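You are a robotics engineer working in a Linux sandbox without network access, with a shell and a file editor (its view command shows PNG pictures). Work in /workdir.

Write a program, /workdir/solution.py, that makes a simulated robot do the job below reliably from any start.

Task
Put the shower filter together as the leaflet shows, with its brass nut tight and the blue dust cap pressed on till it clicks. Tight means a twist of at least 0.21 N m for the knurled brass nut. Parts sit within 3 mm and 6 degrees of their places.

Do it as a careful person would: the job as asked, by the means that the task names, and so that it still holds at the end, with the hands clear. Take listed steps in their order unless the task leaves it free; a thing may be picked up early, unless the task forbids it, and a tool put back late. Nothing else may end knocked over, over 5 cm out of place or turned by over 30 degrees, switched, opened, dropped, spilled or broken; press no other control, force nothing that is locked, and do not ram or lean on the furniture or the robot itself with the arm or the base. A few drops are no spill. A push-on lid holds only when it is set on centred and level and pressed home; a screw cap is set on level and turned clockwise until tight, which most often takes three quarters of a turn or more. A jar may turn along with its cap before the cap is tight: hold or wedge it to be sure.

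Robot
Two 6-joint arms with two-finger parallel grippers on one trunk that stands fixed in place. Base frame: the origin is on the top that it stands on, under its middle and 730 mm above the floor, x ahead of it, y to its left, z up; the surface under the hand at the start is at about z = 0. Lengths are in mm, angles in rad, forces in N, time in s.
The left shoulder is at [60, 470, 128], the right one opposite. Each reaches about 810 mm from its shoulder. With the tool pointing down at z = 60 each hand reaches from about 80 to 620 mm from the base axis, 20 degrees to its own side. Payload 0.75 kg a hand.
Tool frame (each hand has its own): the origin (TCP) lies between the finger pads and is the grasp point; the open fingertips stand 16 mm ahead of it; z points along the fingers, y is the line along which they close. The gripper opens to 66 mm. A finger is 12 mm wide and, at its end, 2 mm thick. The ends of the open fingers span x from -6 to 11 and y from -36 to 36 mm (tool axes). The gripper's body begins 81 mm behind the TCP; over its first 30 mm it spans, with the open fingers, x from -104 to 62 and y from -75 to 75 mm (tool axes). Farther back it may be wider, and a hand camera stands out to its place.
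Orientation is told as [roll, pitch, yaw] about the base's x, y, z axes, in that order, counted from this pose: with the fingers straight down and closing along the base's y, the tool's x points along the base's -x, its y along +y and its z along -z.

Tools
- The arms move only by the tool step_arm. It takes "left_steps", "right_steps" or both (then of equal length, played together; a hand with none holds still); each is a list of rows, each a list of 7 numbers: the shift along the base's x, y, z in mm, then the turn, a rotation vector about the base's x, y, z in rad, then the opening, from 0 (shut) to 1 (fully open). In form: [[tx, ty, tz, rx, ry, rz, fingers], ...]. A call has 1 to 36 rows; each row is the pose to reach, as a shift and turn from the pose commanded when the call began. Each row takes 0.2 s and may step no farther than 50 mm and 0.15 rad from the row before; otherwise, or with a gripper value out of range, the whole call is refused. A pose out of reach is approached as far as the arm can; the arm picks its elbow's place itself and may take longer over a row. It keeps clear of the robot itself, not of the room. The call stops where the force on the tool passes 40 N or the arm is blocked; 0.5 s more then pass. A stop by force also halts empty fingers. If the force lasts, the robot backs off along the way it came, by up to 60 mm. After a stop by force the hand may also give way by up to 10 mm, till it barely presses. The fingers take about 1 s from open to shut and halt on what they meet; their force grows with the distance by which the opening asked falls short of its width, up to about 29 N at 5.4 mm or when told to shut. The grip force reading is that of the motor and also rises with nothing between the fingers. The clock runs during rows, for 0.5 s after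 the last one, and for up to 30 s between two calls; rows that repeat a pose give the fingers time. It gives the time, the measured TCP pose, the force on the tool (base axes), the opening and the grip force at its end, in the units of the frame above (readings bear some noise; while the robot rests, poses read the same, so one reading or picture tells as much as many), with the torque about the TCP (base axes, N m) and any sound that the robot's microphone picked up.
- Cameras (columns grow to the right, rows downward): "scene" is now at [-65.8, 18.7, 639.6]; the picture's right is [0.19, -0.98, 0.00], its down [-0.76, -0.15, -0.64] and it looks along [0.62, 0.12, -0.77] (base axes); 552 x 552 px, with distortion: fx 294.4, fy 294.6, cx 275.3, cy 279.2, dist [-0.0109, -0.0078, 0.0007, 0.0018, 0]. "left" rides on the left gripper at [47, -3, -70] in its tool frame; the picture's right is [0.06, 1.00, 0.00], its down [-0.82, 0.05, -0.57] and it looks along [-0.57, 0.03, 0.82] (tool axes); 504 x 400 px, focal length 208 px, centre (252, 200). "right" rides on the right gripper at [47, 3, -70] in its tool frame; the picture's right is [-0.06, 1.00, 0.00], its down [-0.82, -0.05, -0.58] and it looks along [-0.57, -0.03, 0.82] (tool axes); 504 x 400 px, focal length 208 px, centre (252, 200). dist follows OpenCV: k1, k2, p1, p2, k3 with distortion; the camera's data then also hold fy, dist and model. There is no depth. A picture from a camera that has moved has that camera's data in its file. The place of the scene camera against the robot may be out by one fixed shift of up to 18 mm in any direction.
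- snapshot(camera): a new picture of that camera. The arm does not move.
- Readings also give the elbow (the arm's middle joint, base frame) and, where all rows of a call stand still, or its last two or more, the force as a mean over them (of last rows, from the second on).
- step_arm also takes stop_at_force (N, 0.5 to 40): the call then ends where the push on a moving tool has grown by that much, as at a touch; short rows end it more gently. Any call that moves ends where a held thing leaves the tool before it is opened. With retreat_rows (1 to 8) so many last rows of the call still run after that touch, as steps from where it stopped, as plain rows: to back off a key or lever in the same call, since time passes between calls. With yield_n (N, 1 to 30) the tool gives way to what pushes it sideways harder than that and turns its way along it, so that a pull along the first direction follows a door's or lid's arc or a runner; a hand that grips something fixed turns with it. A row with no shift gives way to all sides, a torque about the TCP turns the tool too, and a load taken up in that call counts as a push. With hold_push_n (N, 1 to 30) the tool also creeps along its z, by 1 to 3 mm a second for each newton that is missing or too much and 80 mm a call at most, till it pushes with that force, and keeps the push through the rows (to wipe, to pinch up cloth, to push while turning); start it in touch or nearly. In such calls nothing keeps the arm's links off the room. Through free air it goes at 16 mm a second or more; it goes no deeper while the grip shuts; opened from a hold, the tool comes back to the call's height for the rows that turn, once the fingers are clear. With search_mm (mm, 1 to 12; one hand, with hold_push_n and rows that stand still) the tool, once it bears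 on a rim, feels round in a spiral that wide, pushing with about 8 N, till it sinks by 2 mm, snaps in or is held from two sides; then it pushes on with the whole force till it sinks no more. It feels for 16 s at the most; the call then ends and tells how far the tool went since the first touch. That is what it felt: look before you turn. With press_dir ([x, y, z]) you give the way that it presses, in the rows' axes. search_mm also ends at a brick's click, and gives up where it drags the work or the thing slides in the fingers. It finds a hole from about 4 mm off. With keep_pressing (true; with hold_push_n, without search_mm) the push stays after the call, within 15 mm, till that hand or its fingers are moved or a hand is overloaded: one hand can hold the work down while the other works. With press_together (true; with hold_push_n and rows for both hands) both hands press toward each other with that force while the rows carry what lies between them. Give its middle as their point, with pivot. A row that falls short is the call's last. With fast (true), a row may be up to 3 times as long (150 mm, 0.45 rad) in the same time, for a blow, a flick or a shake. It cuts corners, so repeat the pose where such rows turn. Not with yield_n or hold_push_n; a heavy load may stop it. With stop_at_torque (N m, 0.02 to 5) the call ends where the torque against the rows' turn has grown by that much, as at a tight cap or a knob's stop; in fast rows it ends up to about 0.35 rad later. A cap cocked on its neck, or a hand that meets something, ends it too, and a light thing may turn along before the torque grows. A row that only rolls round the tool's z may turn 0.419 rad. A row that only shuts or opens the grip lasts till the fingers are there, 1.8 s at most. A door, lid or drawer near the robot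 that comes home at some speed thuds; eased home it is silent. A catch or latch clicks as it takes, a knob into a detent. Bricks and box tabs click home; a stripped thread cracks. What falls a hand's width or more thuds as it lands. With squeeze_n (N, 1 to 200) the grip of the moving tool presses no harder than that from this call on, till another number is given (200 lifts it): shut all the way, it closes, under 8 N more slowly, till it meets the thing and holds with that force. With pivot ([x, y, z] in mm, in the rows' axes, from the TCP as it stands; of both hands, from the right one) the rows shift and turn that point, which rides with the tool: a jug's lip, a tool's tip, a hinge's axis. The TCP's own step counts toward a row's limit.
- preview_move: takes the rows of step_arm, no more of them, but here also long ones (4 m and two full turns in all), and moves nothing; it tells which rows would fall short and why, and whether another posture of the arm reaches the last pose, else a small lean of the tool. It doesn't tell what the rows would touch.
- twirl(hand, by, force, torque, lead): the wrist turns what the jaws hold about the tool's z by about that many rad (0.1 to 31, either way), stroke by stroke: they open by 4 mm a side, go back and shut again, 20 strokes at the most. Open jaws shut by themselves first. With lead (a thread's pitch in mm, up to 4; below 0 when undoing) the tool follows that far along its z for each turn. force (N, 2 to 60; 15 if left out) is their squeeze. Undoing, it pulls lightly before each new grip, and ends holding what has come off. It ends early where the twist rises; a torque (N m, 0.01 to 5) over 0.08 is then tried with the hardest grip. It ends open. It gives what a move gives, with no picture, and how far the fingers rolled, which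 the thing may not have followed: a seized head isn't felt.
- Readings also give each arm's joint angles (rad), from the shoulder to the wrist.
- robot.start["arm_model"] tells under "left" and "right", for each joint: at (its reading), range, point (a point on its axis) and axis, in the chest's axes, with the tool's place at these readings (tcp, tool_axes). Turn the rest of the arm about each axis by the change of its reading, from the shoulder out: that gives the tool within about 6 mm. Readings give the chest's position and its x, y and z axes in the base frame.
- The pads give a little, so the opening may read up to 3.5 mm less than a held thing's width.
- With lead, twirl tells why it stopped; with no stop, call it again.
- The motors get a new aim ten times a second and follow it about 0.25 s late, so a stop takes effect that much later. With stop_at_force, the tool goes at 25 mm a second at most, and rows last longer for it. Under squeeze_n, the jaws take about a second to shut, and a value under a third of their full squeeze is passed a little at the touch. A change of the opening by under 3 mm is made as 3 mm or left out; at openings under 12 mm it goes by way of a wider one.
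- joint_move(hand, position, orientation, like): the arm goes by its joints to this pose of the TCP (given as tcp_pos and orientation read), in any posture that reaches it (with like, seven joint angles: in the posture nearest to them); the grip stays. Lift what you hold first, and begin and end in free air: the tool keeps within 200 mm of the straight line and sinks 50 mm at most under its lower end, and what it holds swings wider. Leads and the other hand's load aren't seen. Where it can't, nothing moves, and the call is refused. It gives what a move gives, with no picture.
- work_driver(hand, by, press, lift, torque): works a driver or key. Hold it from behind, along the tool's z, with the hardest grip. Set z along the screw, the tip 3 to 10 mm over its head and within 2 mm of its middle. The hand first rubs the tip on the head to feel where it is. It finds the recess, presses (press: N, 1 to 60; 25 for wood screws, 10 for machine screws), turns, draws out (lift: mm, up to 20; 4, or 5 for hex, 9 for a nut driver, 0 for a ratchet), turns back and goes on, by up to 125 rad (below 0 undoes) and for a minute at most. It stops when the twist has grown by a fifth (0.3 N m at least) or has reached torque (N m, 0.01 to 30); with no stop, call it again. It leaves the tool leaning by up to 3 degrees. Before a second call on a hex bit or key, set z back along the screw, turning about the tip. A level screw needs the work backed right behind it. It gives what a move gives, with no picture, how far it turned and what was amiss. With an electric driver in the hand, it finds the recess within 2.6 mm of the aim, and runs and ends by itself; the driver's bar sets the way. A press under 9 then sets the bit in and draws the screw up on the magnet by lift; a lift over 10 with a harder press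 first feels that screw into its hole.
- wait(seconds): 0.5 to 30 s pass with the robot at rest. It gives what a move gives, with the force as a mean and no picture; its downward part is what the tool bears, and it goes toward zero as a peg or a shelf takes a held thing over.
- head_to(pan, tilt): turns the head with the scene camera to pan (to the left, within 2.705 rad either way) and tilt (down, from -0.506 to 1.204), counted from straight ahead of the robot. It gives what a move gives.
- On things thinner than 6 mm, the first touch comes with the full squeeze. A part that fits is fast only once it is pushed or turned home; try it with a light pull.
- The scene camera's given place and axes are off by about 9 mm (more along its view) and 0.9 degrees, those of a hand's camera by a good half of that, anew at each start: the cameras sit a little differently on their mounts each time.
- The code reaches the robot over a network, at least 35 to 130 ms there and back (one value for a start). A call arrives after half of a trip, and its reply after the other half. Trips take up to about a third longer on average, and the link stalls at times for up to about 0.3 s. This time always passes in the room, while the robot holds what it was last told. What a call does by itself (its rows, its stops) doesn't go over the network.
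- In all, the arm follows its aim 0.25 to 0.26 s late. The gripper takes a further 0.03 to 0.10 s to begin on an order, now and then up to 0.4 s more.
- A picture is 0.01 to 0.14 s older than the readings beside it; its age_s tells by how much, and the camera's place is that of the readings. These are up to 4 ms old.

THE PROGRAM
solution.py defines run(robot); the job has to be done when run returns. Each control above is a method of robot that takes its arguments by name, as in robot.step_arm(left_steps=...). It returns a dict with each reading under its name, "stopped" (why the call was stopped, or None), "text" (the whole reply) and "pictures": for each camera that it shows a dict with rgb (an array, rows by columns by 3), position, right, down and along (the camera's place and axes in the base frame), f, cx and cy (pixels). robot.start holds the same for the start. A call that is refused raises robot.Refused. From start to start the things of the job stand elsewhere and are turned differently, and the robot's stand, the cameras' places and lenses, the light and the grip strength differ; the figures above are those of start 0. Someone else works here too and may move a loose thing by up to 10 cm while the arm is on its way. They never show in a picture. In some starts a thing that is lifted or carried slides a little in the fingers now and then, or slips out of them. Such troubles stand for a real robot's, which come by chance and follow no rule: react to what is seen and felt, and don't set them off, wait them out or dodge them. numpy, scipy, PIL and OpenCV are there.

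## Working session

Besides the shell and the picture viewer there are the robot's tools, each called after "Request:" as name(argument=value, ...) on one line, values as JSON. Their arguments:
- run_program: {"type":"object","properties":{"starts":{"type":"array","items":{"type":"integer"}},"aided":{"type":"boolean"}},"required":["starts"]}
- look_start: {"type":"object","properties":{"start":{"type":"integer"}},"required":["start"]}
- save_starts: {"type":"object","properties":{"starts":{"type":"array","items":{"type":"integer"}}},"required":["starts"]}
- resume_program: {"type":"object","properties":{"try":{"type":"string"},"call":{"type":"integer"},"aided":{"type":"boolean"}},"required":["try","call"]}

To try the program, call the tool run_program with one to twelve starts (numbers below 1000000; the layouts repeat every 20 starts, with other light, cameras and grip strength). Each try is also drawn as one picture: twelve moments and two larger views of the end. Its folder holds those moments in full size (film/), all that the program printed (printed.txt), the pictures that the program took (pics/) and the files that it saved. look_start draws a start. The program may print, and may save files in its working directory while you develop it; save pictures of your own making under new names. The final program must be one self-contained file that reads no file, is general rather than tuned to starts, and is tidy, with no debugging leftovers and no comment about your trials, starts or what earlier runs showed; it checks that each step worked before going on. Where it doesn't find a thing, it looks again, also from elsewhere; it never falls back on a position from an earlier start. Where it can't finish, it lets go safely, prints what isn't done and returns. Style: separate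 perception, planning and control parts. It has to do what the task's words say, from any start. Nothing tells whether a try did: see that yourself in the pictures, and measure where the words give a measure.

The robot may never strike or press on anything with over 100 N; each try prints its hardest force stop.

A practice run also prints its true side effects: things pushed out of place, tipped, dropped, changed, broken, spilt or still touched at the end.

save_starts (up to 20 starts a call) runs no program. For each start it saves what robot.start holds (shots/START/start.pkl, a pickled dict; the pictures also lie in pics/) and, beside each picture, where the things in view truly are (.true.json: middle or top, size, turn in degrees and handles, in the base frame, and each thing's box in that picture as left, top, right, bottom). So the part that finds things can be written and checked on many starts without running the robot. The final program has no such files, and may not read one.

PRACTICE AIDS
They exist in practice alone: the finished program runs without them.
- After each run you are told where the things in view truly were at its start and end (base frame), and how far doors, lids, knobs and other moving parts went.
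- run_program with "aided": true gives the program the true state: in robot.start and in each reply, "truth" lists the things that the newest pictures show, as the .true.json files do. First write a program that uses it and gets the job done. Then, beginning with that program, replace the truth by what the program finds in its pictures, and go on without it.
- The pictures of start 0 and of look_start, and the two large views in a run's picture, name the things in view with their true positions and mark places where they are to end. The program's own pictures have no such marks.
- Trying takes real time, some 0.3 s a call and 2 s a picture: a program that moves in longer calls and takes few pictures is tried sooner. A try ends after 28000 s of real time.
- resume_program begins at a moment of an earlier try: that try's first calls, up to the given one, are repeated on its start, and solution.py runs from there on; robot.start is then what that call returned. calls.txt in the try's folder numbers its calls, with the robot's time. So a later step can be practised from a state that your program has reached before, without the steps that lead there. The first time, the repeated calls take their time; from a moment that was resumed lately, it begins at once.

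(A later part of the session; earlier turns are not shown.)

```bash
cd /workdir; sed -n 346,700p src/d_perception.py
```

```text
    if name == LEAFLET:
        leaning = turned(Y, LEAFLET_LEAN - np.pi / 2) @ pose_of(shape.radius * X)
        return list(turned(Z, np.arange(-0.4, 0.41, 0.1)) @ leaning)
    if not shape.round:
        return list(turned(Z, np.arange(6) * np.pi / 12))
    return [pose_of(BOARD_HEIGHT / 2 * Z)] + lying_poses(shape) * (name == SLEEVE)


class World:
    """Where the arms, the cameras and the things truly are, as learnt from pictures."""

    def __init__(self, robot):
        self.robot, self.belief = robot, Belief()
        self.located = set()    # things whose place is known
        self.studied = set()    # of those, the ones that a hand's camera has made out in full
        self.held = dict.fromkeys(SIDES)
        self.at_post = set()    # parts that were last let go on the post
        self.stack = []         # of those, the ones that were seen to sit there
        self.shoulders, self.gaps, self.table_colours = {}, {}, {}
        start, declare = robot.start, self.belief.declare
        for side in SIDES:
            self.shoulders[side] = shoulder_pose(start, side)
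            mount = inverse(read_tool(start, side)) @ read_camera(start["pictures"][side])
            declare((side, "shoulder"), self.shoulders[side], [3, 3, 3, 0.006, 0.006, 0.004])
            declare((side, "joints"), np.zeros(6), [0.015, 0.01, 0.01, 0.04, 0.03, 0.04], (side, "shoulder"))
            declare((side, "tool"), np.eye(4), PLAY, (side, "joints"))
            declare(side, mount, [6, 6, 7, 0.01, 0.01, 0.01], (side, "tool"))
            self.belief.joints[side, "joints"] = joints_for(inverse(self.shoulders[side]) @ read_tool(start, side))
        declare("head", read_camera(start["pictures"]["scene"]), 0)
        declare("scene", np.eye(4), [12, 12, 14, 0.015, 0.015, 0.015], "head")
        self.note(start)

    # The arms

    def note(self, reading):
        """Takes in the arms' readings. An arm's play changes as it travels."""
        for side in SIDES:
            joints, play = joints_for(inverse(self.shoulders[side]) @ read_tool(reading, side)), (side, "tool")
            kept = np.exp(-abs(joints - self.joints(side)).sum() / 0.6)
            self.belief.joints[side, "joints"], self.gaps[side] = joints, reading[side + "_finger_gap"]
            self.belief.values[play] = moved(kept * motion_between(np.eye(4), self.belief.values[play]))
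            self.belief.forget(play, kept, PLAY * np.sqrt(1 - kept ** 2))

    def joints(self, side):
        return self.belief.joints[side, "joints"]

    def tool(self, side):
        return self.belief.pose((side, "tool"))

    def links_at(self, side, joints):
        """True poses of the links and the tool at these joint readings."""
        values = self.belief.values
        *links, tool = (values[side, "shoulder"] @ link for link in link_poses(joints + values[side, "joints"]))
        return [*links, tool @ values[side, "tool"]]

    def joints_at(self, side, tool):
        """Joint readings at which the tool truly has that pose."""
        values = self.belief.values
        flange = inverse(values[side, "shoulder"]) @ tool @ inverse(values[side, "tool"])
        return joints_for(flange) - values[side, "joints"]

    # The things

    def pose(self, name):
        return self.belief.pose(name)

    def centre(self, name):
        return SHAPES[name].centre(self.pose(name))

    def neighbours(self, name):
        """The other located things, without those that ride on this one."""
        return self.located - {name, *(self.stack if name == BASE else ())}

    def on_post(self, frame, height):
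        """The pose on the post's axis at that height, turned about it like the frame."""
        base = self.pose(BASE)
        way = (inverse(base) @ frame)[:2, 0]
        return base @ pose_of(height * Z, np.arctan2(way[1], way[0]) * Z)

    def from_post(self, name):
        """The middle of a part's underside, in the base's frame."""
        return (inverse(self.pose(BASE)) @ self.pose(name))[:3, 3]

    def nearest_step(self, point):
        """How far a point lies outside the nearest board or foot plate, and in what direction."""
        steps = [(np.inf, X)]
        for name in self.located & {BASE, *BOARDS}:
            pose = self.pose(name)
            local = place(inverse(pose), point)[0] * [1, 1, 0]
            beyond = abs(local) - SHAPES[name].radius
            outward = np.maximum(beyond, 0) if beyond.max() > 0 else 1.0 * (beyond == beyond[:2].max())
            steps.append((length(outward) if beyond.max() > 0 else beyond.max(),
                          pose[:3, :3] @ unit(outward * np.sign(local))))
        return min(steps, key=lambda step: step[0])

    def put(self, name, pose, sigma, parent=None):
        """Takes the thing to be at that pose, riding on the parent, within sigma in the parent's axes."""
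        pose = inverse(self.belief.pose(parent)) @ pose
        self.belief.declare(name, pose, sigma, parent, SHAPES[name].pivot(pose))
        self.located.add(name)

    def loosen(self, name, sigma):
        """Allows for the thing having moved by about sigma, in its parent's axes."""
        self.belief.forget(name, 1, sigma, SHAPES[name].pivot(self.belief.values[name]))

    def lose(self, name):
        self.located.discard(name)
        self.studied.discard(name)
        if name in self.stack:
            self.stack.remove(name)

    def sides_near(self, name):
        """The hands, an empty one first, and of two empty ones the one whose shoulder is nearer."""
        return sorted(SIDES, key=lambda side: (self.held[side] is not None,
                                               length(self.shoulders[side][:3, 3] - self.centre(name))))

    # What the hands carry

    def holder(self, name):
        return next((side for side in SIDES if self.held[side] == name), None)

    def grip(self, name):
        """The pose of the tool that carries the part, in the part's frame."""
        return inverse(self.belief.values[name])

    def take(self, name, side, pose):
        self.put(name, pose, GRIPPED, (side, "tool"))
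        self.held[side] = name
        self.at_post.discard(name)

    def release(self, side):
        """The part leaves the hand; where it comes to rest remains to be seen."""
        name, self.held[side] = self.held[side], None
        if length(self.from_post(name)[:2]) < 15:
            self.at_post.add(name)
        self.put(name, self.pose(name), LOOSE)
        self.lose(name)

    # Pictures

    def turn_head(self, pan, tilt):
        self.robot.head_to(pan=pan, tilt=tilt)
        self.belief.forget("scene", 1, [5, 5, 5, 0.004, 0.004, 0.004])

    def snapshot(self, camera):
        return Sight(self, camera, self.robot.snapshot(camera=camera)["pictures"][camera])


class Sight:
    """One picture set against the world, to find things in it and to correct the world by."""

    def __init__(self, world, camera, picture):
        self.world, self.belief, self.camera, self.view = world, world.belief, camera, View(picture)
        if camera == "scene":
            self.belief.values["head"] = read_camera(picture)
        self.cover_robot()
        table = self.view.table_colour(place(self.from_base(), self.bare_table()))
        if table is not None:
            world.table_colours[camera] = table
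        self.view.develop(world.table_colours.get(camera, np.log([140, 102, 74])))

    def from_base(self):
        return inverse(self.belief.pose(self.camera))

    def cover_robot(self):
        world, from_base = self.world, self.from_base()
        for side in SIDES:
            links = world.links_at(side, world.joints(side))
            for link, corners in ARM_HULLS + HAND_HULLS * (side != self.camera):
                pose = world.shoulders[side] if link is None else links[link]
                self.view.cover(place(from_base @ pose, corners))
            for corners in Fingers(world.gaps[side]).corners:
                self.view.cover(place(from_base @ links[-1], corners))
        if self.camera == "scene":
            self.view.cover(place(from_base, rod_corners(HEAD_POST.radius, 0, 60)))

    def bare_table(self):
        points = table_grid(12)
        for name in self.world.located:
            points = points[SHAPES[name].distance(place(inverse(self.world.pose(name)), points)) > 12]
        return points

    def matcher(self, name, kind=Matcher):
        from_base = self.from_base()
        others = [(from_base @ self.world.pose(other), SHAPES[other])
                  for other in self.world.neighbours(name) - set(BOARDS)]
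        riders = [(self.belief.values[part], SHAPES[part]) for part in self.world.stack if name == BASE]
        return kind(self.view, SHAPES[name], others, riders)

    def expect(self, key, shape, *more):
        expected, _, covariance = self.belief.relative(self.camera, key, shape.error)
        return Match(expected, covariance, *more)

    def accept(self, key, shape, match):
        self.belief.correct(self.camera, key, shape.error, match.pose, match.information)

    def set_camera(self):
        """Learns from the fingers' edges how the hand's camera sits on its mount."""
        key, fingers = (self.camera, "tool"), Fingers(self.world.gaps[self.camera])
        self.view.uncover()
        match = Matcher(self.view, fingers).best(self.expect(key, fingers) for _ in range(3))
        if match.support > 0.6:
            self.accept(key, fingers, match)

    def track(self, name, slack):
        """Looks for a located thing at its place or, less readily, within slack of it.

        Tells True if it is there, False if it is gone, and None if the picture doesn't say.
        """
        matcher, shape, pose = self.matcher(name), SHAPES[name], self.world.pose(name)
        edge_share, body_share = matcher.shares_in_view(self.from_base() @ pose)
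        if edge_share < 0.3:
            return None
        matches = [self.expect(name, shape) for _ in range(2)]
        if slack is not None:
            root = adjoint(shape.pivot(self.belief.values[name])) * slack
            doubt = 0.05 + 14 / len(matcher.outline(matches[0].expected)[0])     # few edges fit by chance
            matches += [Match(matches[0].expected, matches[0].covariance + root @ root.T, doubt, slack)
                        for _ in range(3)]
        match = matcher.best(matches)
        if match.support < (0.55 if match.colour > 0.25 else 0.7) or match.surprise > 5:
            return False if body_share > 0.6 and match.colour < 0.25 else None
        if match.premise is not None:
            self.world.loosen(name, match.premise)
        self.accept(name, shape, match)
        return True

    def candidates(self, name, seeker, near, reach):
        """The places, best first, where the picture shows the thing's colour in its size."""
        shape, from_base = SHAPES[name], self.from_base()
        spots = table_grid(np.clip(shape.radius / 4, 3, 12))
        if near is not None:
            spots = spots[length((spots - near)[:, :2]) < reach]
        spots = spots[Matcher(self.view, shape, seeker.others).visible(spots + shape.middle[:3, 3], from_base)]
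        for other in self.world.neighbours(name):
            if (other in BOARDS) == (name in BOARDS):
                points = place(inverse(self.world.pose(other)), spots + (22 if other == BASE else 8) * Z)
                spots = spots[SHAPES[other].distance(points) > 0.4 * shape.radius]
        poses = np.concatenate([shifted(pose, spots) for pose in usual_poses(name)])
        thin = slice(None, None, 2)
        _, scores = seeker.colour_scores(from_base @ poses, shape.inner[thin], shape.outer[thin])
        middles, found = shape.centre(poses), []
        while len(found) < 4 and len(scores) and scores.max() > 0.12:
            best = scores.argmax()
            plausible = seeker.burial(from_base @ poses[best]) < 0.5
            found += [poses[best]] * int(plausible)
            scores[length(middles - middles[best]) < (1.5 if plausible else 0.5) * shape.radius] = 0
        return found

    def in_line(self, pose, shape, point):
        """The pose shifted level until the shape's centre is on the line of sight to the point."""
        centre, ray = shape.centre(pose), point - self.belief.pose(self.camera)[:3, 3]
        return shifted(pose, point + ray * (centre[2] - point[2]) / ray[2] - centre)

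    def rests(self, name, candidate):
        """How a thing at about that place may rest: (pose, sigma, how unlikely that is) each."""
        shape, spot = SHAPES[name], SHAPES[name].centre(candidate)
        if not shape.round:
            return [(candidate, FLAT, 0)]
        if self.camera == "scene":
            return [(self.in_line(pose, shape, spot), PROPPED, 0) for pose in usual_poses(name)]
        outside, outward = self.world.nearest_step(spot)
        rests = [(pose, LOOSE, 0.05) for pose in lying_poses(shape)]
        for flipped, pose in enumerate(upright_poses(shape)):
            ways = [(pose, FLAT, 0.15 * (outside < shape.radius - 8)),
                    (shifted(pose, BOARD_HEIGHT * Z), FLAT, 0.15 * (outside > 8))]
            if -4 < outside < 1.3 * shape.radius + 6:
                ways += [(propped(shape, outside, outward) @ pose, PROPPED, 0.03)] * 2
            ways += [(pose_of(6 * Z, 0.3 * hinge) @ pose, LOOSE, 0.2) for hinge in heading(np.arange(5) * 0.4 * np.pi)]
            rests += [(pose, sigma, unlikely + 0.03 * flipped) for pose, sigma, unlikely in ways]
        return [(self.in_line(pose, shape, spot), *more) for pose, *more in rests]

    def find(self, name, near=None, reach=0.0):
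        """Seeks the thing anew, anywhere or within reach of a place; tells whether it was found."""
        shape, seeker, matches = SHAPES[name], self.matcher(name, Seeker), []
        candidates = self.candidates(name, seeker, near, reach)
        if name in self.world.located and shape.round:
            candidates = candidates[:2] + [self.world.pose(name)]
        for candidate in candidates:
            for pose, sigma, unlikely in self.rests(name, candidate):
                self.belief.declare("guess", pose, sigma, about=shape.pivot(pose))
                matches.append(self.expect("guess", shape, unlikely, (pose, sigma)))
                matches[-1].pin(shape.middle, np.clip(0.25 * shape.radius, 3, 10))
        if not matches:
            return False
        match = seeker.best(matches)
        if match.worth < (0.7 if match.colour > 0.2 else 0.95):
            return False
        pose, sigma = match.premise
        if shape.round and length(match.pose[:3, 3]) > 220:
            sigma = np.maximum(sigma, [0, 0, 4, 0.1, 0.1, 0])
        self.world.put(name, pose, sigma)
        match.expected, _, match.covariance = self.belief.relative(self.camera, name, shape.error)
        seeker.refine(match)
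        self.accept(name, shape, match)
        if self.camera != "scene":
            self.world.studied.add(name)
        return True

    def find_on_post(self, name):
        """Seeks the part on the post, from its seat upward; tells whether it was found."""
        world = self.world
        world.lose(name)
        self.review()
        places = [(height, THREADED) for height in np.arange(SEATS[name], POST_HEIGHT, 12)]
        for height, sigma in [*places, (POST_HEIGHT - 1, COCKED)]:
            world.put(name, world.pose(BASE) @ pose_of(height * Z), sigma, BASE)
            if self.track(name, None):
                world.studied.add(name)
                return True
        world.lose(name)
        return False

    def review(self, anew=None, slack=None):
        """Checks the things near the camera against the world; returns those that it made out.

        The thing named by anew is sought afresh; slack tells how far others may have moved.
        """
        world, seen = self.world, set()
        slack = {BASE: SHOVED, **dict.fromkeys(world.held.values(), SLID), **(slack or {})}
        for name in [name for name in SHAPES if name in {anew, *world.located} - {*world.stack[:-2]}]:
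            shape, spot, pose = SHAPES[name], world.centre(name), self.from_base() @ world.pose(name)
            distance, found = length(shape.centre(pose)), None
            if name == anew:
                found = False
            elif name in world.studied or not shape.round:
                found = self.track(name, slack.get(name)) if distance < 400 or name == LEAFLET else None
            elif distance < 330 and self.matcher(name).shares_in_view(pose)[1] > 0.9:
                found = False
            if found is False and name not in world.stack and not world.holder(name):
                found = self.find(name, spot, 130)
                if not found and name in SEATS:
                    world.lose(name)
            if found:
                seen.add(name)
                world.studied.add(name)
        return seen
```

```bash
cd /workdir; cat src/e_planning.py
```

```text
# ----------------------------------------------------------------------------------------
# Planning
# ----------------------------------------------------------------------------------------

PAD = np.array([2.5, 0.0, 11.0])        # the spot of the finger pads that is set on a part's axis
TIP = np.array([3.0, 0.0, 16.0])        # the middle of the shut fingers' end
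TIP_CORNER = np.array([7.5, 0.0, 15.0])  # the spot of a leaning finger that touches first
HOVER = 45.0                            # height above a grip from which the hand looks and comes down
ENTRY = POST_HEIGHT + 14                # height of a part's underside when it is brought over the post
NUT_GRIP, NUT_GAP = 20.0, 42.0          # the TCP's height above the nut's underside, and the open gap round it
AZIMUTHS = np.arange(24) * np.pi / 12

# Angles between the tool and a part's axis that are tried on a standing, a lying and an upended part.
UPRIGHT_LEANS = np.radians([0, 12, 22, 32, 44, -15, -32])
LYING_LEANS = np.radians([42, 50, 58, 90, -42, -50, -90])
UPENDED_LEANS = np.radians([132, -137])

SHOULDER_SOLIDS = Solid(88, -128, 40), Solid(108, -128, -30)
ARM_SOLIDS = [(2, np.eye(4), Solid(42, 0, 300)), (6, np.eye(4), Solid(36, -215, -105)),
              (6, np.eye(4), Solid(28, -105, -50, 75)), (6, pose_of(-70 * X), Solid(36, -135, -93, 24)),
              (6, pose_of(45 * X), Solid(18, -90, -58)), (6, np.eye(4), Solid(15, -50, 16, 50))]


def hand_points(gap):
    """Points on the hand, in the tool's frame, each with the room it needs: rows of x, y, z, room."""
    tips = np.array([(8, 0, 15), (-1, 0, 16.5), (8, 2.5, 14), (-1, 2.5, 15)])
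    roots = np.array([(25, 7, -54), (-27, 7, -54), (25, 30, -50), (-27, 30, -50)])
    share = np.array([0, 0.1, 0.2, 0.35, 0.5, 0.75, 1])[:, None, None]
    finger = (tips + share * (roots - tips)).reshape(-1, 3) + gap / 2 * Y
    finger = np.c_[finger, 0.05 * (16.5 - finger[:, 2])]
    rail = box_corners((-18, 0, 18), np.linspace(-69, 69, 11), [-87], [10])
    mount = np.r_[box_corners([-98], (-16, 0, 16), (-103, -120), [10]),
                  box_corners((-80, -62, -44), (-16, 0, 16), [-112], [10])]
    camera = np.array([(50, 0, -75, 19), (34, 0, -86, 10)])
    return np.r_[finger, finger * [1, -1, 1, 1], rail, mount, camera]


def without_tips(points):
    return points[points[:, 2] < -5]


def part_points(shape, pose):
    """Points on a part at that pose, in the form of hand_points."""
    body = shape.solids[0]
    heights = np.linspace(0, shape.height, int(shape.height / 20) + 2)
    rings = [body.ring(14, scale, 0, np.full(14, z)) for z in heights for scale in (1, 0.5)[:1 + (z == 0)]]
    points = place(pose, np.concatenate(rings + [np.zeros((1, 3))]))
    return np.c_[points, np.zeros(len(points))]


def leaning(point, lean, spot):
    """The tool with that spot of it at the point; a positive lean dips the camera's side."""
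    return pose_of(point, -lean * Y) @ TOOL_DOWN @ pose_of(-spot)


def spun(pose, angles):
    """The pose turned about its own z by these angles, counted from where its y is level."""
    return pose @ turned(Z, np.arctan2(pose[2, 1], pose[2, 0]) + angles)


def open_gap(shape):
    return min(FULL_GAP, 2 * shape.radius + 16)


def grip_options(shape, pose):
    """The leans, and the heights on the part from best to worst, at which it may be gripped."""
    deepest = min(shape.height - 5, 14)
    if pose[2, 2] > 0.7:
        return UPRIGHT_LEANS, shape.height - np.arange(deepest, -1, -1.5)
    if pose[2, 2] > -0.7:
        return LYING_LEANS, np.array([max(shape.height / 2, shape.height - 30)])
    return UPENDED_LEANS, np.arange(min(deepest, shape.height / 2), 2, -1.5)


@dataclass
class Pick:
    """A way to take a part: the hand, the part's frame, and the tool's pose in that frame."""
    side: str
    frame: np.ndarray
    grip: np.ndarray
    cost: float

    @property
    def tool(self):
        return self.frame @ self.grip

    def adjust(self, shape, pose):
        """Follows the part to a newly seen pose; tells whether that differed only a little."""
        frames = np.concatenate([spun(end, np.radians(np.arange(360))) for end in shape.ends(pose)])
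        frame = frames[(frames * self.frame)[:, :3, :3].sum((1, 2)).argmax()]
        change, self.frame = motion_between(self.frame @ shape.middle, frame @ shape.middle), frame
        return length(change[:3]) < 9 and length(change[3:]) < 0.2


class Planner:
    """Chooses grips, viewpoints and routes that the arms reach and that touch nothing."""

    def __init__(self, world):
        self.world, self.tried = world, []

    # Room

    def obstacles(self, side, ignore, drops):
        """(inverse pose, solid or shape, extra room) for everything that the arm must miss."""
        world, other = self.world, other_side(side)
        found = [(np.eye(4), HEAD_POST, 5)]
        found += [(pose, solid, 5) for pose in world.shoulders.values() for solid in SHOULDER_SOLIDS]
        if other not in ignore:
            links = world.links_at(other, world.joints(other))
            found += [(shifted(links[link] @ pose, -drop * Z), solid, 0)
                      for link, pose, solid in ARM_SOLIDS for drop in drops]
        for name in world.located - {*ignore, world.held[side]}:
            room = 10 if name == LEAFLET else 0 if name in world.studied else 12
            found.append((world.pose(name), SHAPES[name], room))
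        return [(inverse(pose), solid, room) for pose, solid, room in found]

    def clearance(self, side, joints, points, ignore=(), drops=(0,)):
        """Least free room round hand and forearm at each row of joint angles; negative: a clash.

        The other arm counts as if lowered by each of the drops.
        """
        links = self.world.links_at(side, joints)
        spots = np.concatenate([place(links[6], points[:, :3]), place(links[6], np.outer([-140, -170, -200], Z)),
                                place(links[2], np.outer([0, 80, 150, 200, 250], Z))], -2)
        room = np.r_[points[:, 3], np.full(8, 42.0)]
        least = (spots[..., 2] - room).min(-1)
        for back, solid, extra in self.obstacles(side, ignore, drops):
            near = solid.distance(place(back, spots[..., ::6, :])).min(-1) < 120
            if near.any():
                free = (solid.distance(place(back, spots[near])) - room).min(-1) - extra
                least[near] = np.minimum(least[near], free)
        return least

    def hand(self, side, gap=None):
        """The hand's points with what it holds, at the given or the present opening."""
        world, name = self.world, self.world.held[side]
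        points = hand_points(world.gaps[side] if gap is None else gap)
        return np.r_[points, part_points(SHAPES[name], world.belief.values[name])] if name else points

    def strain(self, side, tools, points, lifts=(0,), least=1.2, ignore=()):
        """Cost of having the tool at each pose and at these lifts above it; infinite if it can't.

        The other arm is taken to be out of the way by then.
        """
        cost = np.zeros(len(tools))
        for lift in lifts:
            left = np.flatnonzero(np.isfinite(cost))
            joints = self.world.joints_at(side, shifted(tools[left], lift * Z))
            room = joint_room(joints)
            free = np.full(len(left), -99.0)
            free[room > 0] = self.clearance(side, joints[room > 0], points, [*ignore, *SIDES])
            posture = (0.12 * abs(joints[:, 3]) + 0.05 * abs(joints[:, 5]) + 2 * np.clip(0.3 - room, 0, 1)
                       + 0.08 * np.clip(least + 3 + min(lift / 4, 5) - free, 0, 8))
            cost[left] = np.where(free >= least, np.maximum(cost[left], posture), np.inf)
        return cost

    # Taking and placing

    def picks(self, name, pose):
        """The best pick for each hand and lean that has one, the cheapest first."""
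        shape, found = SHAPES[name], []
        points = hand_points(open_gap(shape))
        for end in shape.ends(pose):
            if shape.two_ended and end[2, 2] < -0.7:
                continue
            frames, (leans, heights) = spun(end, AZIMUTHS), grip_options(shape, end)
            for side, lean in itertools.product(SIDES, leans):
                grips = leaning(np.outer(heights, Z), lean, PAD)
                tools = frames[None] @ grips[:, None]
                roll = abs(tools[..., 2, 1])
                sound = (tools[..., 2, 2] < -0.6) & (roll < (0.55 if abs(end[2, 2]) > 0.7 else 0.2))
                cost = np.full(sound.shape, np.inf)
                cost[sound] = self.strain(side, tools[sound], points, (0, HOVER / 2, HOVER), ignore=[name])
                cost += 0.6 * np.linspace(0, 1, len(heights))[:, None] + 0.5 * roll + 0.7 * abs(lean)
                for tried in self.tried:
                    cost += (length((tools - tried)[..., :3, 3]) < 20) & ((tools * tried)[..., :3, :3].sum((2, 3)) > 2.8)
                height, azimuth = np.unravel_index(cost.argmin(), cost.shape)
                if np.isfinite(cost.min()):
                    found.append(Pick(side, frames[azimuth], grips[height], cost.min()))
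        return sorted(found, key=lambda pick: pick.cost)

    def seating(self, name, side, grip):
        """The best turn of the part on the post for that grip, as its pose at the seat, and the cost."""
        shape, seat = SHAPES[name], SEATS[name]
        frames = self.world.pose(BASE) @ pose_of(seat * Z) @ turned(Z, AZIMUTHS)
        if grip[2, 2] > -0.5:
            return frames[0], np.inf
        lifts = np.linspace(ENTRY - seat, max(0, POST_HEIGHT - seat - shape.height - 50), 4)
        points = hand_points(open_gap(shape))
        cost = self.strain(side, frames @ grip, points, lifts, -1.5, [name, *self.world.stack])
        return frames[cost.argmin()], cost.min()

    def release_height(self, name, side, frame):
        """How low the hand can bring the held part before the post gets in its way."""
        world, heights = self.world, np.arange(SEATS[name], POST_HEIGHT, 3)[::-1]
        tools = shifted(world.on_post(frame, 0), np.outer(heights, Z)) @ inverse(world.belief.values[name])
        points = without_tips(hand_points(open_gap(SHAPES[name])))
        free = np.isfinite(self.strain(side, tools, points, least=2, ignore=world.stack))
        return heights[max(np.cumprod(free).sum() - 1, 0)]

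    def direct(self, name, pose):
        """The best pick from which the same hand can put the part on the post, or None."""
        best, least = None, np.inf
        for pick in self.picks(name, pose):
            if pick.cost < least:
                cost = pick.cost + self.seating(name, pick.side, pick.grip)[1]
                best, least = (pick, cost) if cost < least else (best, least)
        return best

    def resting_places(self, name, side, grip):
        """Free places where the hand can set the part down, standing if the grip allows; best first."""
        world, shape = self.world, SHAPES[name]
        rests = [np.eye(4), *(pose_of(shape.radius * Z, np.pi / 2 * way) @ inverse(shape.middle) for way in (Y, -Y))]
        rest = rests[0] if grip[2, 2] < -0.6 else min(rests[1:], key=lambda rest: (rest @ grip)[2, 2])
        points, width = hand_points(open_gap(shape)), max(shape.radius, shape.height / 2)
        rest = shifted(rest, max(1.5 - min(place(rest @ grip, points[:, :3])[:, 2] - points[:, 3]), 0) * Z)
        spots = box_corners(np.arange(120, 460, 30), np.arange(-420, 421, 30), [0])
        outside = np.array([world.nearest_step(spot)[0] for spot in spots])
        spots[outside < 0, 2] = BOARD_HEIGHT
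        free = abs(outside) > width + 15
        for other in world.located - {name, *BOARDS}:
            free &= SHAPES[other].distance(place(inverse(world.pose(other)), spots + 10 * Z)) > width + 50
        poses = (pose_of(spots[free])[:, None] @ turned(Z, AZIMUTHS[::2]) @ rest).reshape(-1, 4, 4)
        poses = poses[RANDOM.permutation(len(poses))[:600]]
        cost = self.strain(side, poses @ grip, points, (0, HOVER), 0.5, [name])
        cost += 0.002 * length(poses[:, :3, 3] - world.centre(BASE))
        return poses[cost.argsort()[:np.isfinite(cost).sum()]]

    def relay(self, name, side, grip):
        """A resting place from which a new grip takes the part on to the post, or None."""
        return next((pose for pose in self.resting_places(name, side, grip)[:12] if self.direct(name, pose)), None)

    def resting_place(self, name, side):
        """Where to set the held part down: for a new grip if that can be, else anywhere free."""
        grip = self.world.grip(name)
        for pose in (self.relay(name, side, grip), *self.resting_places(name, side, grip)[:1]):
            if pose is not None:
                return pose
        raise Trouble(f"there is no place to set the {name} down")

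    def allows(self, name, pick):
        """Whether the pick is still clear of everything."""
        points = hand_points(open_gap(SHAPES[name]))
        return np.isfinite(self.strain(pick.side, pick.tool[None], points, (0, HOVER / 2), -1.5, [name])[0])

    def pick(self, name):
        """How to take the part, or None: straight to the post if that can be, and rather not as tried before."""
        pose = self.world.pose(name)
        detours = (pick for pick in self.picks(name, pose)[:6] if self.relay(name, pick.side, pick.grip) is not None)
        pick = self.direct(name, pose) or next(detours, None)
        if pick:
            self.tried.append(pick.tool)
        return pick

    # Work on the stack; these poses are in the base's frame

    def holding(self, side):
        """The tool's pose and opening with both fingertips on the base's plate."""
        along_edge = [(30 * -X, skew, 58) for skew in (0, -0.12, 0.12, -0.22, 0.22)]
        on_corner = [(np.array([-31, -31, 0]), np.pi / 4 + skew, 12) for skew in (0, -0.3, 0.3, -0.55, 0.55)]
        options = []
        for rank, (spot, skew, gap) in enumerate(along_edge + on_corner):
            leans = np.array([0.87, 0.8, 0.93])
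            tools = (turned(Z, np.arange(4) * np.pi / 2)[:, None] @ pose_of(spot + PLATE_HEIGHT * Z, skew * Z)
                     @ np.array([leaning(0 * Z, lean, TIP_CORNER) for lean in leans])).reshape(-1, 4, 4)
            cost = self.strain(side, self.world.pose(BASE) @ tools, without_tips(hand_points(gap)), (0, 15, 30))
            cost += np.tile(4 * abs(leans - leans[0]), 4) + 0.12 * rank
            options.append((cost.min(), tools[cost.argmin()], gap))
        return self.cheapest(options, "hold the base")

    def turning(self):
        """The hand that best stands upright over the nut."""
        tools = self.world.pose(BASE) @ pose_of((SEATS[NUT] + NUT_GRIP) * Z) @ turned(Z, AZIMUTHS) @ TOOL_DOWN
        points = without_tips(hand_points(NUT_GAP))
        options = [(self.strain(side, tools, points, (0, 12)).min(), side) for side in SIDES]
        return self.cheapest(options, "stand over the nut")[0]

    def stroke(self, side):
        """The widest range through which the wrist can roll while it holds the nut."""
        rolls, free = np.linspace(-2.3, 2.3, 47), True
        for height in (SEATS[NUT], NUT_TIGHT_HEIGHT):
            joints = self.world.joints_at(side, self.world.pose(BASE) @ pose_of((height + NUT_GRIP) * Z) @ TOOL_DOWN)
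            postures = np.c_[np.tile(joints[:5], (len(rolls), 1)), rolls]
            free &= self.clearance(side, postures, without_tips(hand_points(NUT_GAP))) > 3
        stretch = max(np.split(rolls[free], np.flatnonzero(np.diff(np.flatnonzero(free)) > 1) + 1), key=len)
        if len(stretch) < 8:
            raise Trouble("the wrist has no room to turn the nut")
        return stretch[0], stretch[-1]

    def pressing(self):
        """The hand, and its pose with the shut fingertips on the cap."""
        top, options = (SEATS[CAP] + SHAPES[CAP].height) * Z, []
        for side, lean in itertools.product(SIDES, (0, 0.15, 0.3, 0.45)):
            tools = turned(Z, AZIMUTHS) @ leaning(top, lean, TIP)
            cost = self.strain(side, self.world.pose(BASE) @ tools, without_tips(hand_points(0)), (0, 20)) + lean
            options.append((cost.min(), side, tools[cost.argmin()]))
        return self.cheapest(options, "press on the cap")

    @staticmethod
    def cheapest(options, purpose):
        cost, *choice = min(options, key=lambda option: option[0])
        if not np.isfinite(cost):
            raise Trouble(f"no hand can {purpose}")
        return choice

    # Looking and getting about

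    def viewpoint(self, side, point, distance):
        """A pose of the tool, not far from the present one, from which the camera sees the point; or None."""
        tools = np.concatenate([
            pose_of(point) @ turned(Z, AZIMUTHS) @ leaning(0 * Z, lean, np.array([15, 0, away]))
            for lean in (0, 0.2, 0.4, 0.6) for away in (distance, distance + 40, distance + 90)])
        cost = self.strain(side, tools, self.hand(side, FULL_GAP), least=15)
        cost += 0.006 * length(tools[:, :3, 3] - point) + 0.5 * (1 + tools[:, 2, 2])
        cost += 0.1 * abs(self.world.joints_at(side, tools) - self.world.joints(side)).sum(1)
        return tools[cost.argmin()] if np.isfinite(cost.min()) else None

    def lookout(self, side):
        """Joint angles from which the camera sees the whole post from aside; or None.

        There the hand and its line of sight stay clear of the other arm, even if that goes down.
        """
        point = self.world.centre(BASE) + 90 * Z
        tools = np.concatenate([
            pose_of(point) @ turned(Z, AZIMUTHS) @ leaning(0 * Z, lean, np.array([-25, 0, away]))
            for lean in (0.3, 0.5, 0.7, 0.9) for away in (130, 160, 200, 250)])
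        joints, points = self.world.joints_at(side, tools), self.hand(side, FULL_GAP)
        cost = self.strain(side, tools, points, least=15)
        cost += 0.006 * length(tools[:, :3, 3] - point) + 2 * abs(tools[:, 2, 2] + 0.7)
        cost += np.minimum(abs(joints - self.world.joints(side)).max(1), 0.4)
        able, sight = np.isfinite(cost), [(0, 0, 40, 0), (-10, 0, 70, 0)]
        cost[able] += np.where(self.clearance(side, joints[able], np.r_[points, sight], (), (0, 60, 130)) > 20, 0, np.inf)
        return joints[cost.argmin()] if np.isfinite(cost.min()) else None

    def detours(self, side, joints):
        """Postures above, behind, beside and nearer to the shoulder than the given one."""
        tool = self.world.links_at(side, joints)[-1]
        home = unit((self.world.shoulders[side] - tool)[:3, 3] * [1, 1, 0])
        shifts = [lift * Z + back * home for lift in (0, 30, 70, 130, 200) for back in (0, 60, 140)]
        shifts += [lift * Z + aside * np.cross(Z, home) for lift in (20, 160) for aside in (-50, 50)]
        shifts += [-back * tool[:3, 2] for back in (40, 100)]
        postures = self.world.joints_at(side, shifted(tool, shifts))
        return postures[joint_room(postures) > -0.05]

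    def route(self, side, goal):
        """Waypoints in joint angles from the arm's place to the goal, with as much room as can be had."""
        if not joint_room(goal) > -0.15:
            raise Trouble(f"the {side} arm can't reach its goal")
        for margin in (18, 9, 3):
            waypoints = self.route_with(margin, side, goal)
            if waypoints is not None:
                return waypoints
        raise Blocked(f"the {side} arm has no clear way")

    def route_with(self, margin, side, goal):
        """The shortest route that keeps that margin once it is away from its ends, or None."""
        ends, points = np.array([self.world.joints(side), goal]), self.hand(side)
        end_room = self.clearance(side, ends, points)
        end_spots = self.world.links_at(side, ends)[-1][:, :3, 3]

        def free(path):
            spots = self.world.links_at(side, path)[-1][:, None, :3, 3]
            needed = (end_room - 1.5 + margin / 120 * length(spots - end_spots)).min(1)
            return self.clearance(side, path, points) >= np.minimum(needed, margin)

        vias = np.concatenate([self.detours(side, joints) for joints in (*ends, self.parking(side))])
        stops = np.r_[ends, vias[free(vias)]]
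        spans, proven = length(stops[:, None] - stops) + 0.1, set()
        while True:
            onward, route = dijkstra(spans, indices=1, return_predecessors=True)[1], [0]
            while route[-1] != 1:
                route.append(onward[route[-1]])
                if route[-1] < 0:
                    return None
            for leg in set(itertools.pairwise(route)) - proven:
                first, second = stops[list(leg)]
                if not free(np.linspace(first, second, int(abs(second - first).sum() / 0.06) + 3)).all():
                    spans[leg] = spans[leg[::-1]] = np.inf
                    break
                proven.add(leg)
            else:
                return stops[route[1:]]

    def way_up(self, side):
        """The lift that takes the hand and its load off the post or the table, and how much of it is in reach."""
        world, tool = self.world, self.world.tool(side)
        points = place(tool, self.hand(side)[:, :3])
        near_post = BASE in world.located and length((tool - world.pose(BASE))[:2, 3]) < 22 + 60 * (tool[2, 3] > 120)
        lifts = np.linspace(0, max((ENTRY + 2 if near_post else HOVER) - points[:, 2].min(), 0), 40)
        room = joint_room(world.joints_at(side, shifted(tool, np.outer(lifts, Z))))
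        return lifts[-1], lifts[np.cumprod(room[1:] > np.clip(room[0] - 0.01, -0.18, -0.05)).sum()]

    def parking(self, side):
        """Joint angles at which the arm is out of the other's way and out of the head's view."""
        return joints_for(shifted(TOOL_DOWN, [230, np.sign(self.world.shoulders[side][1, 3]) * 15, 120]))
```

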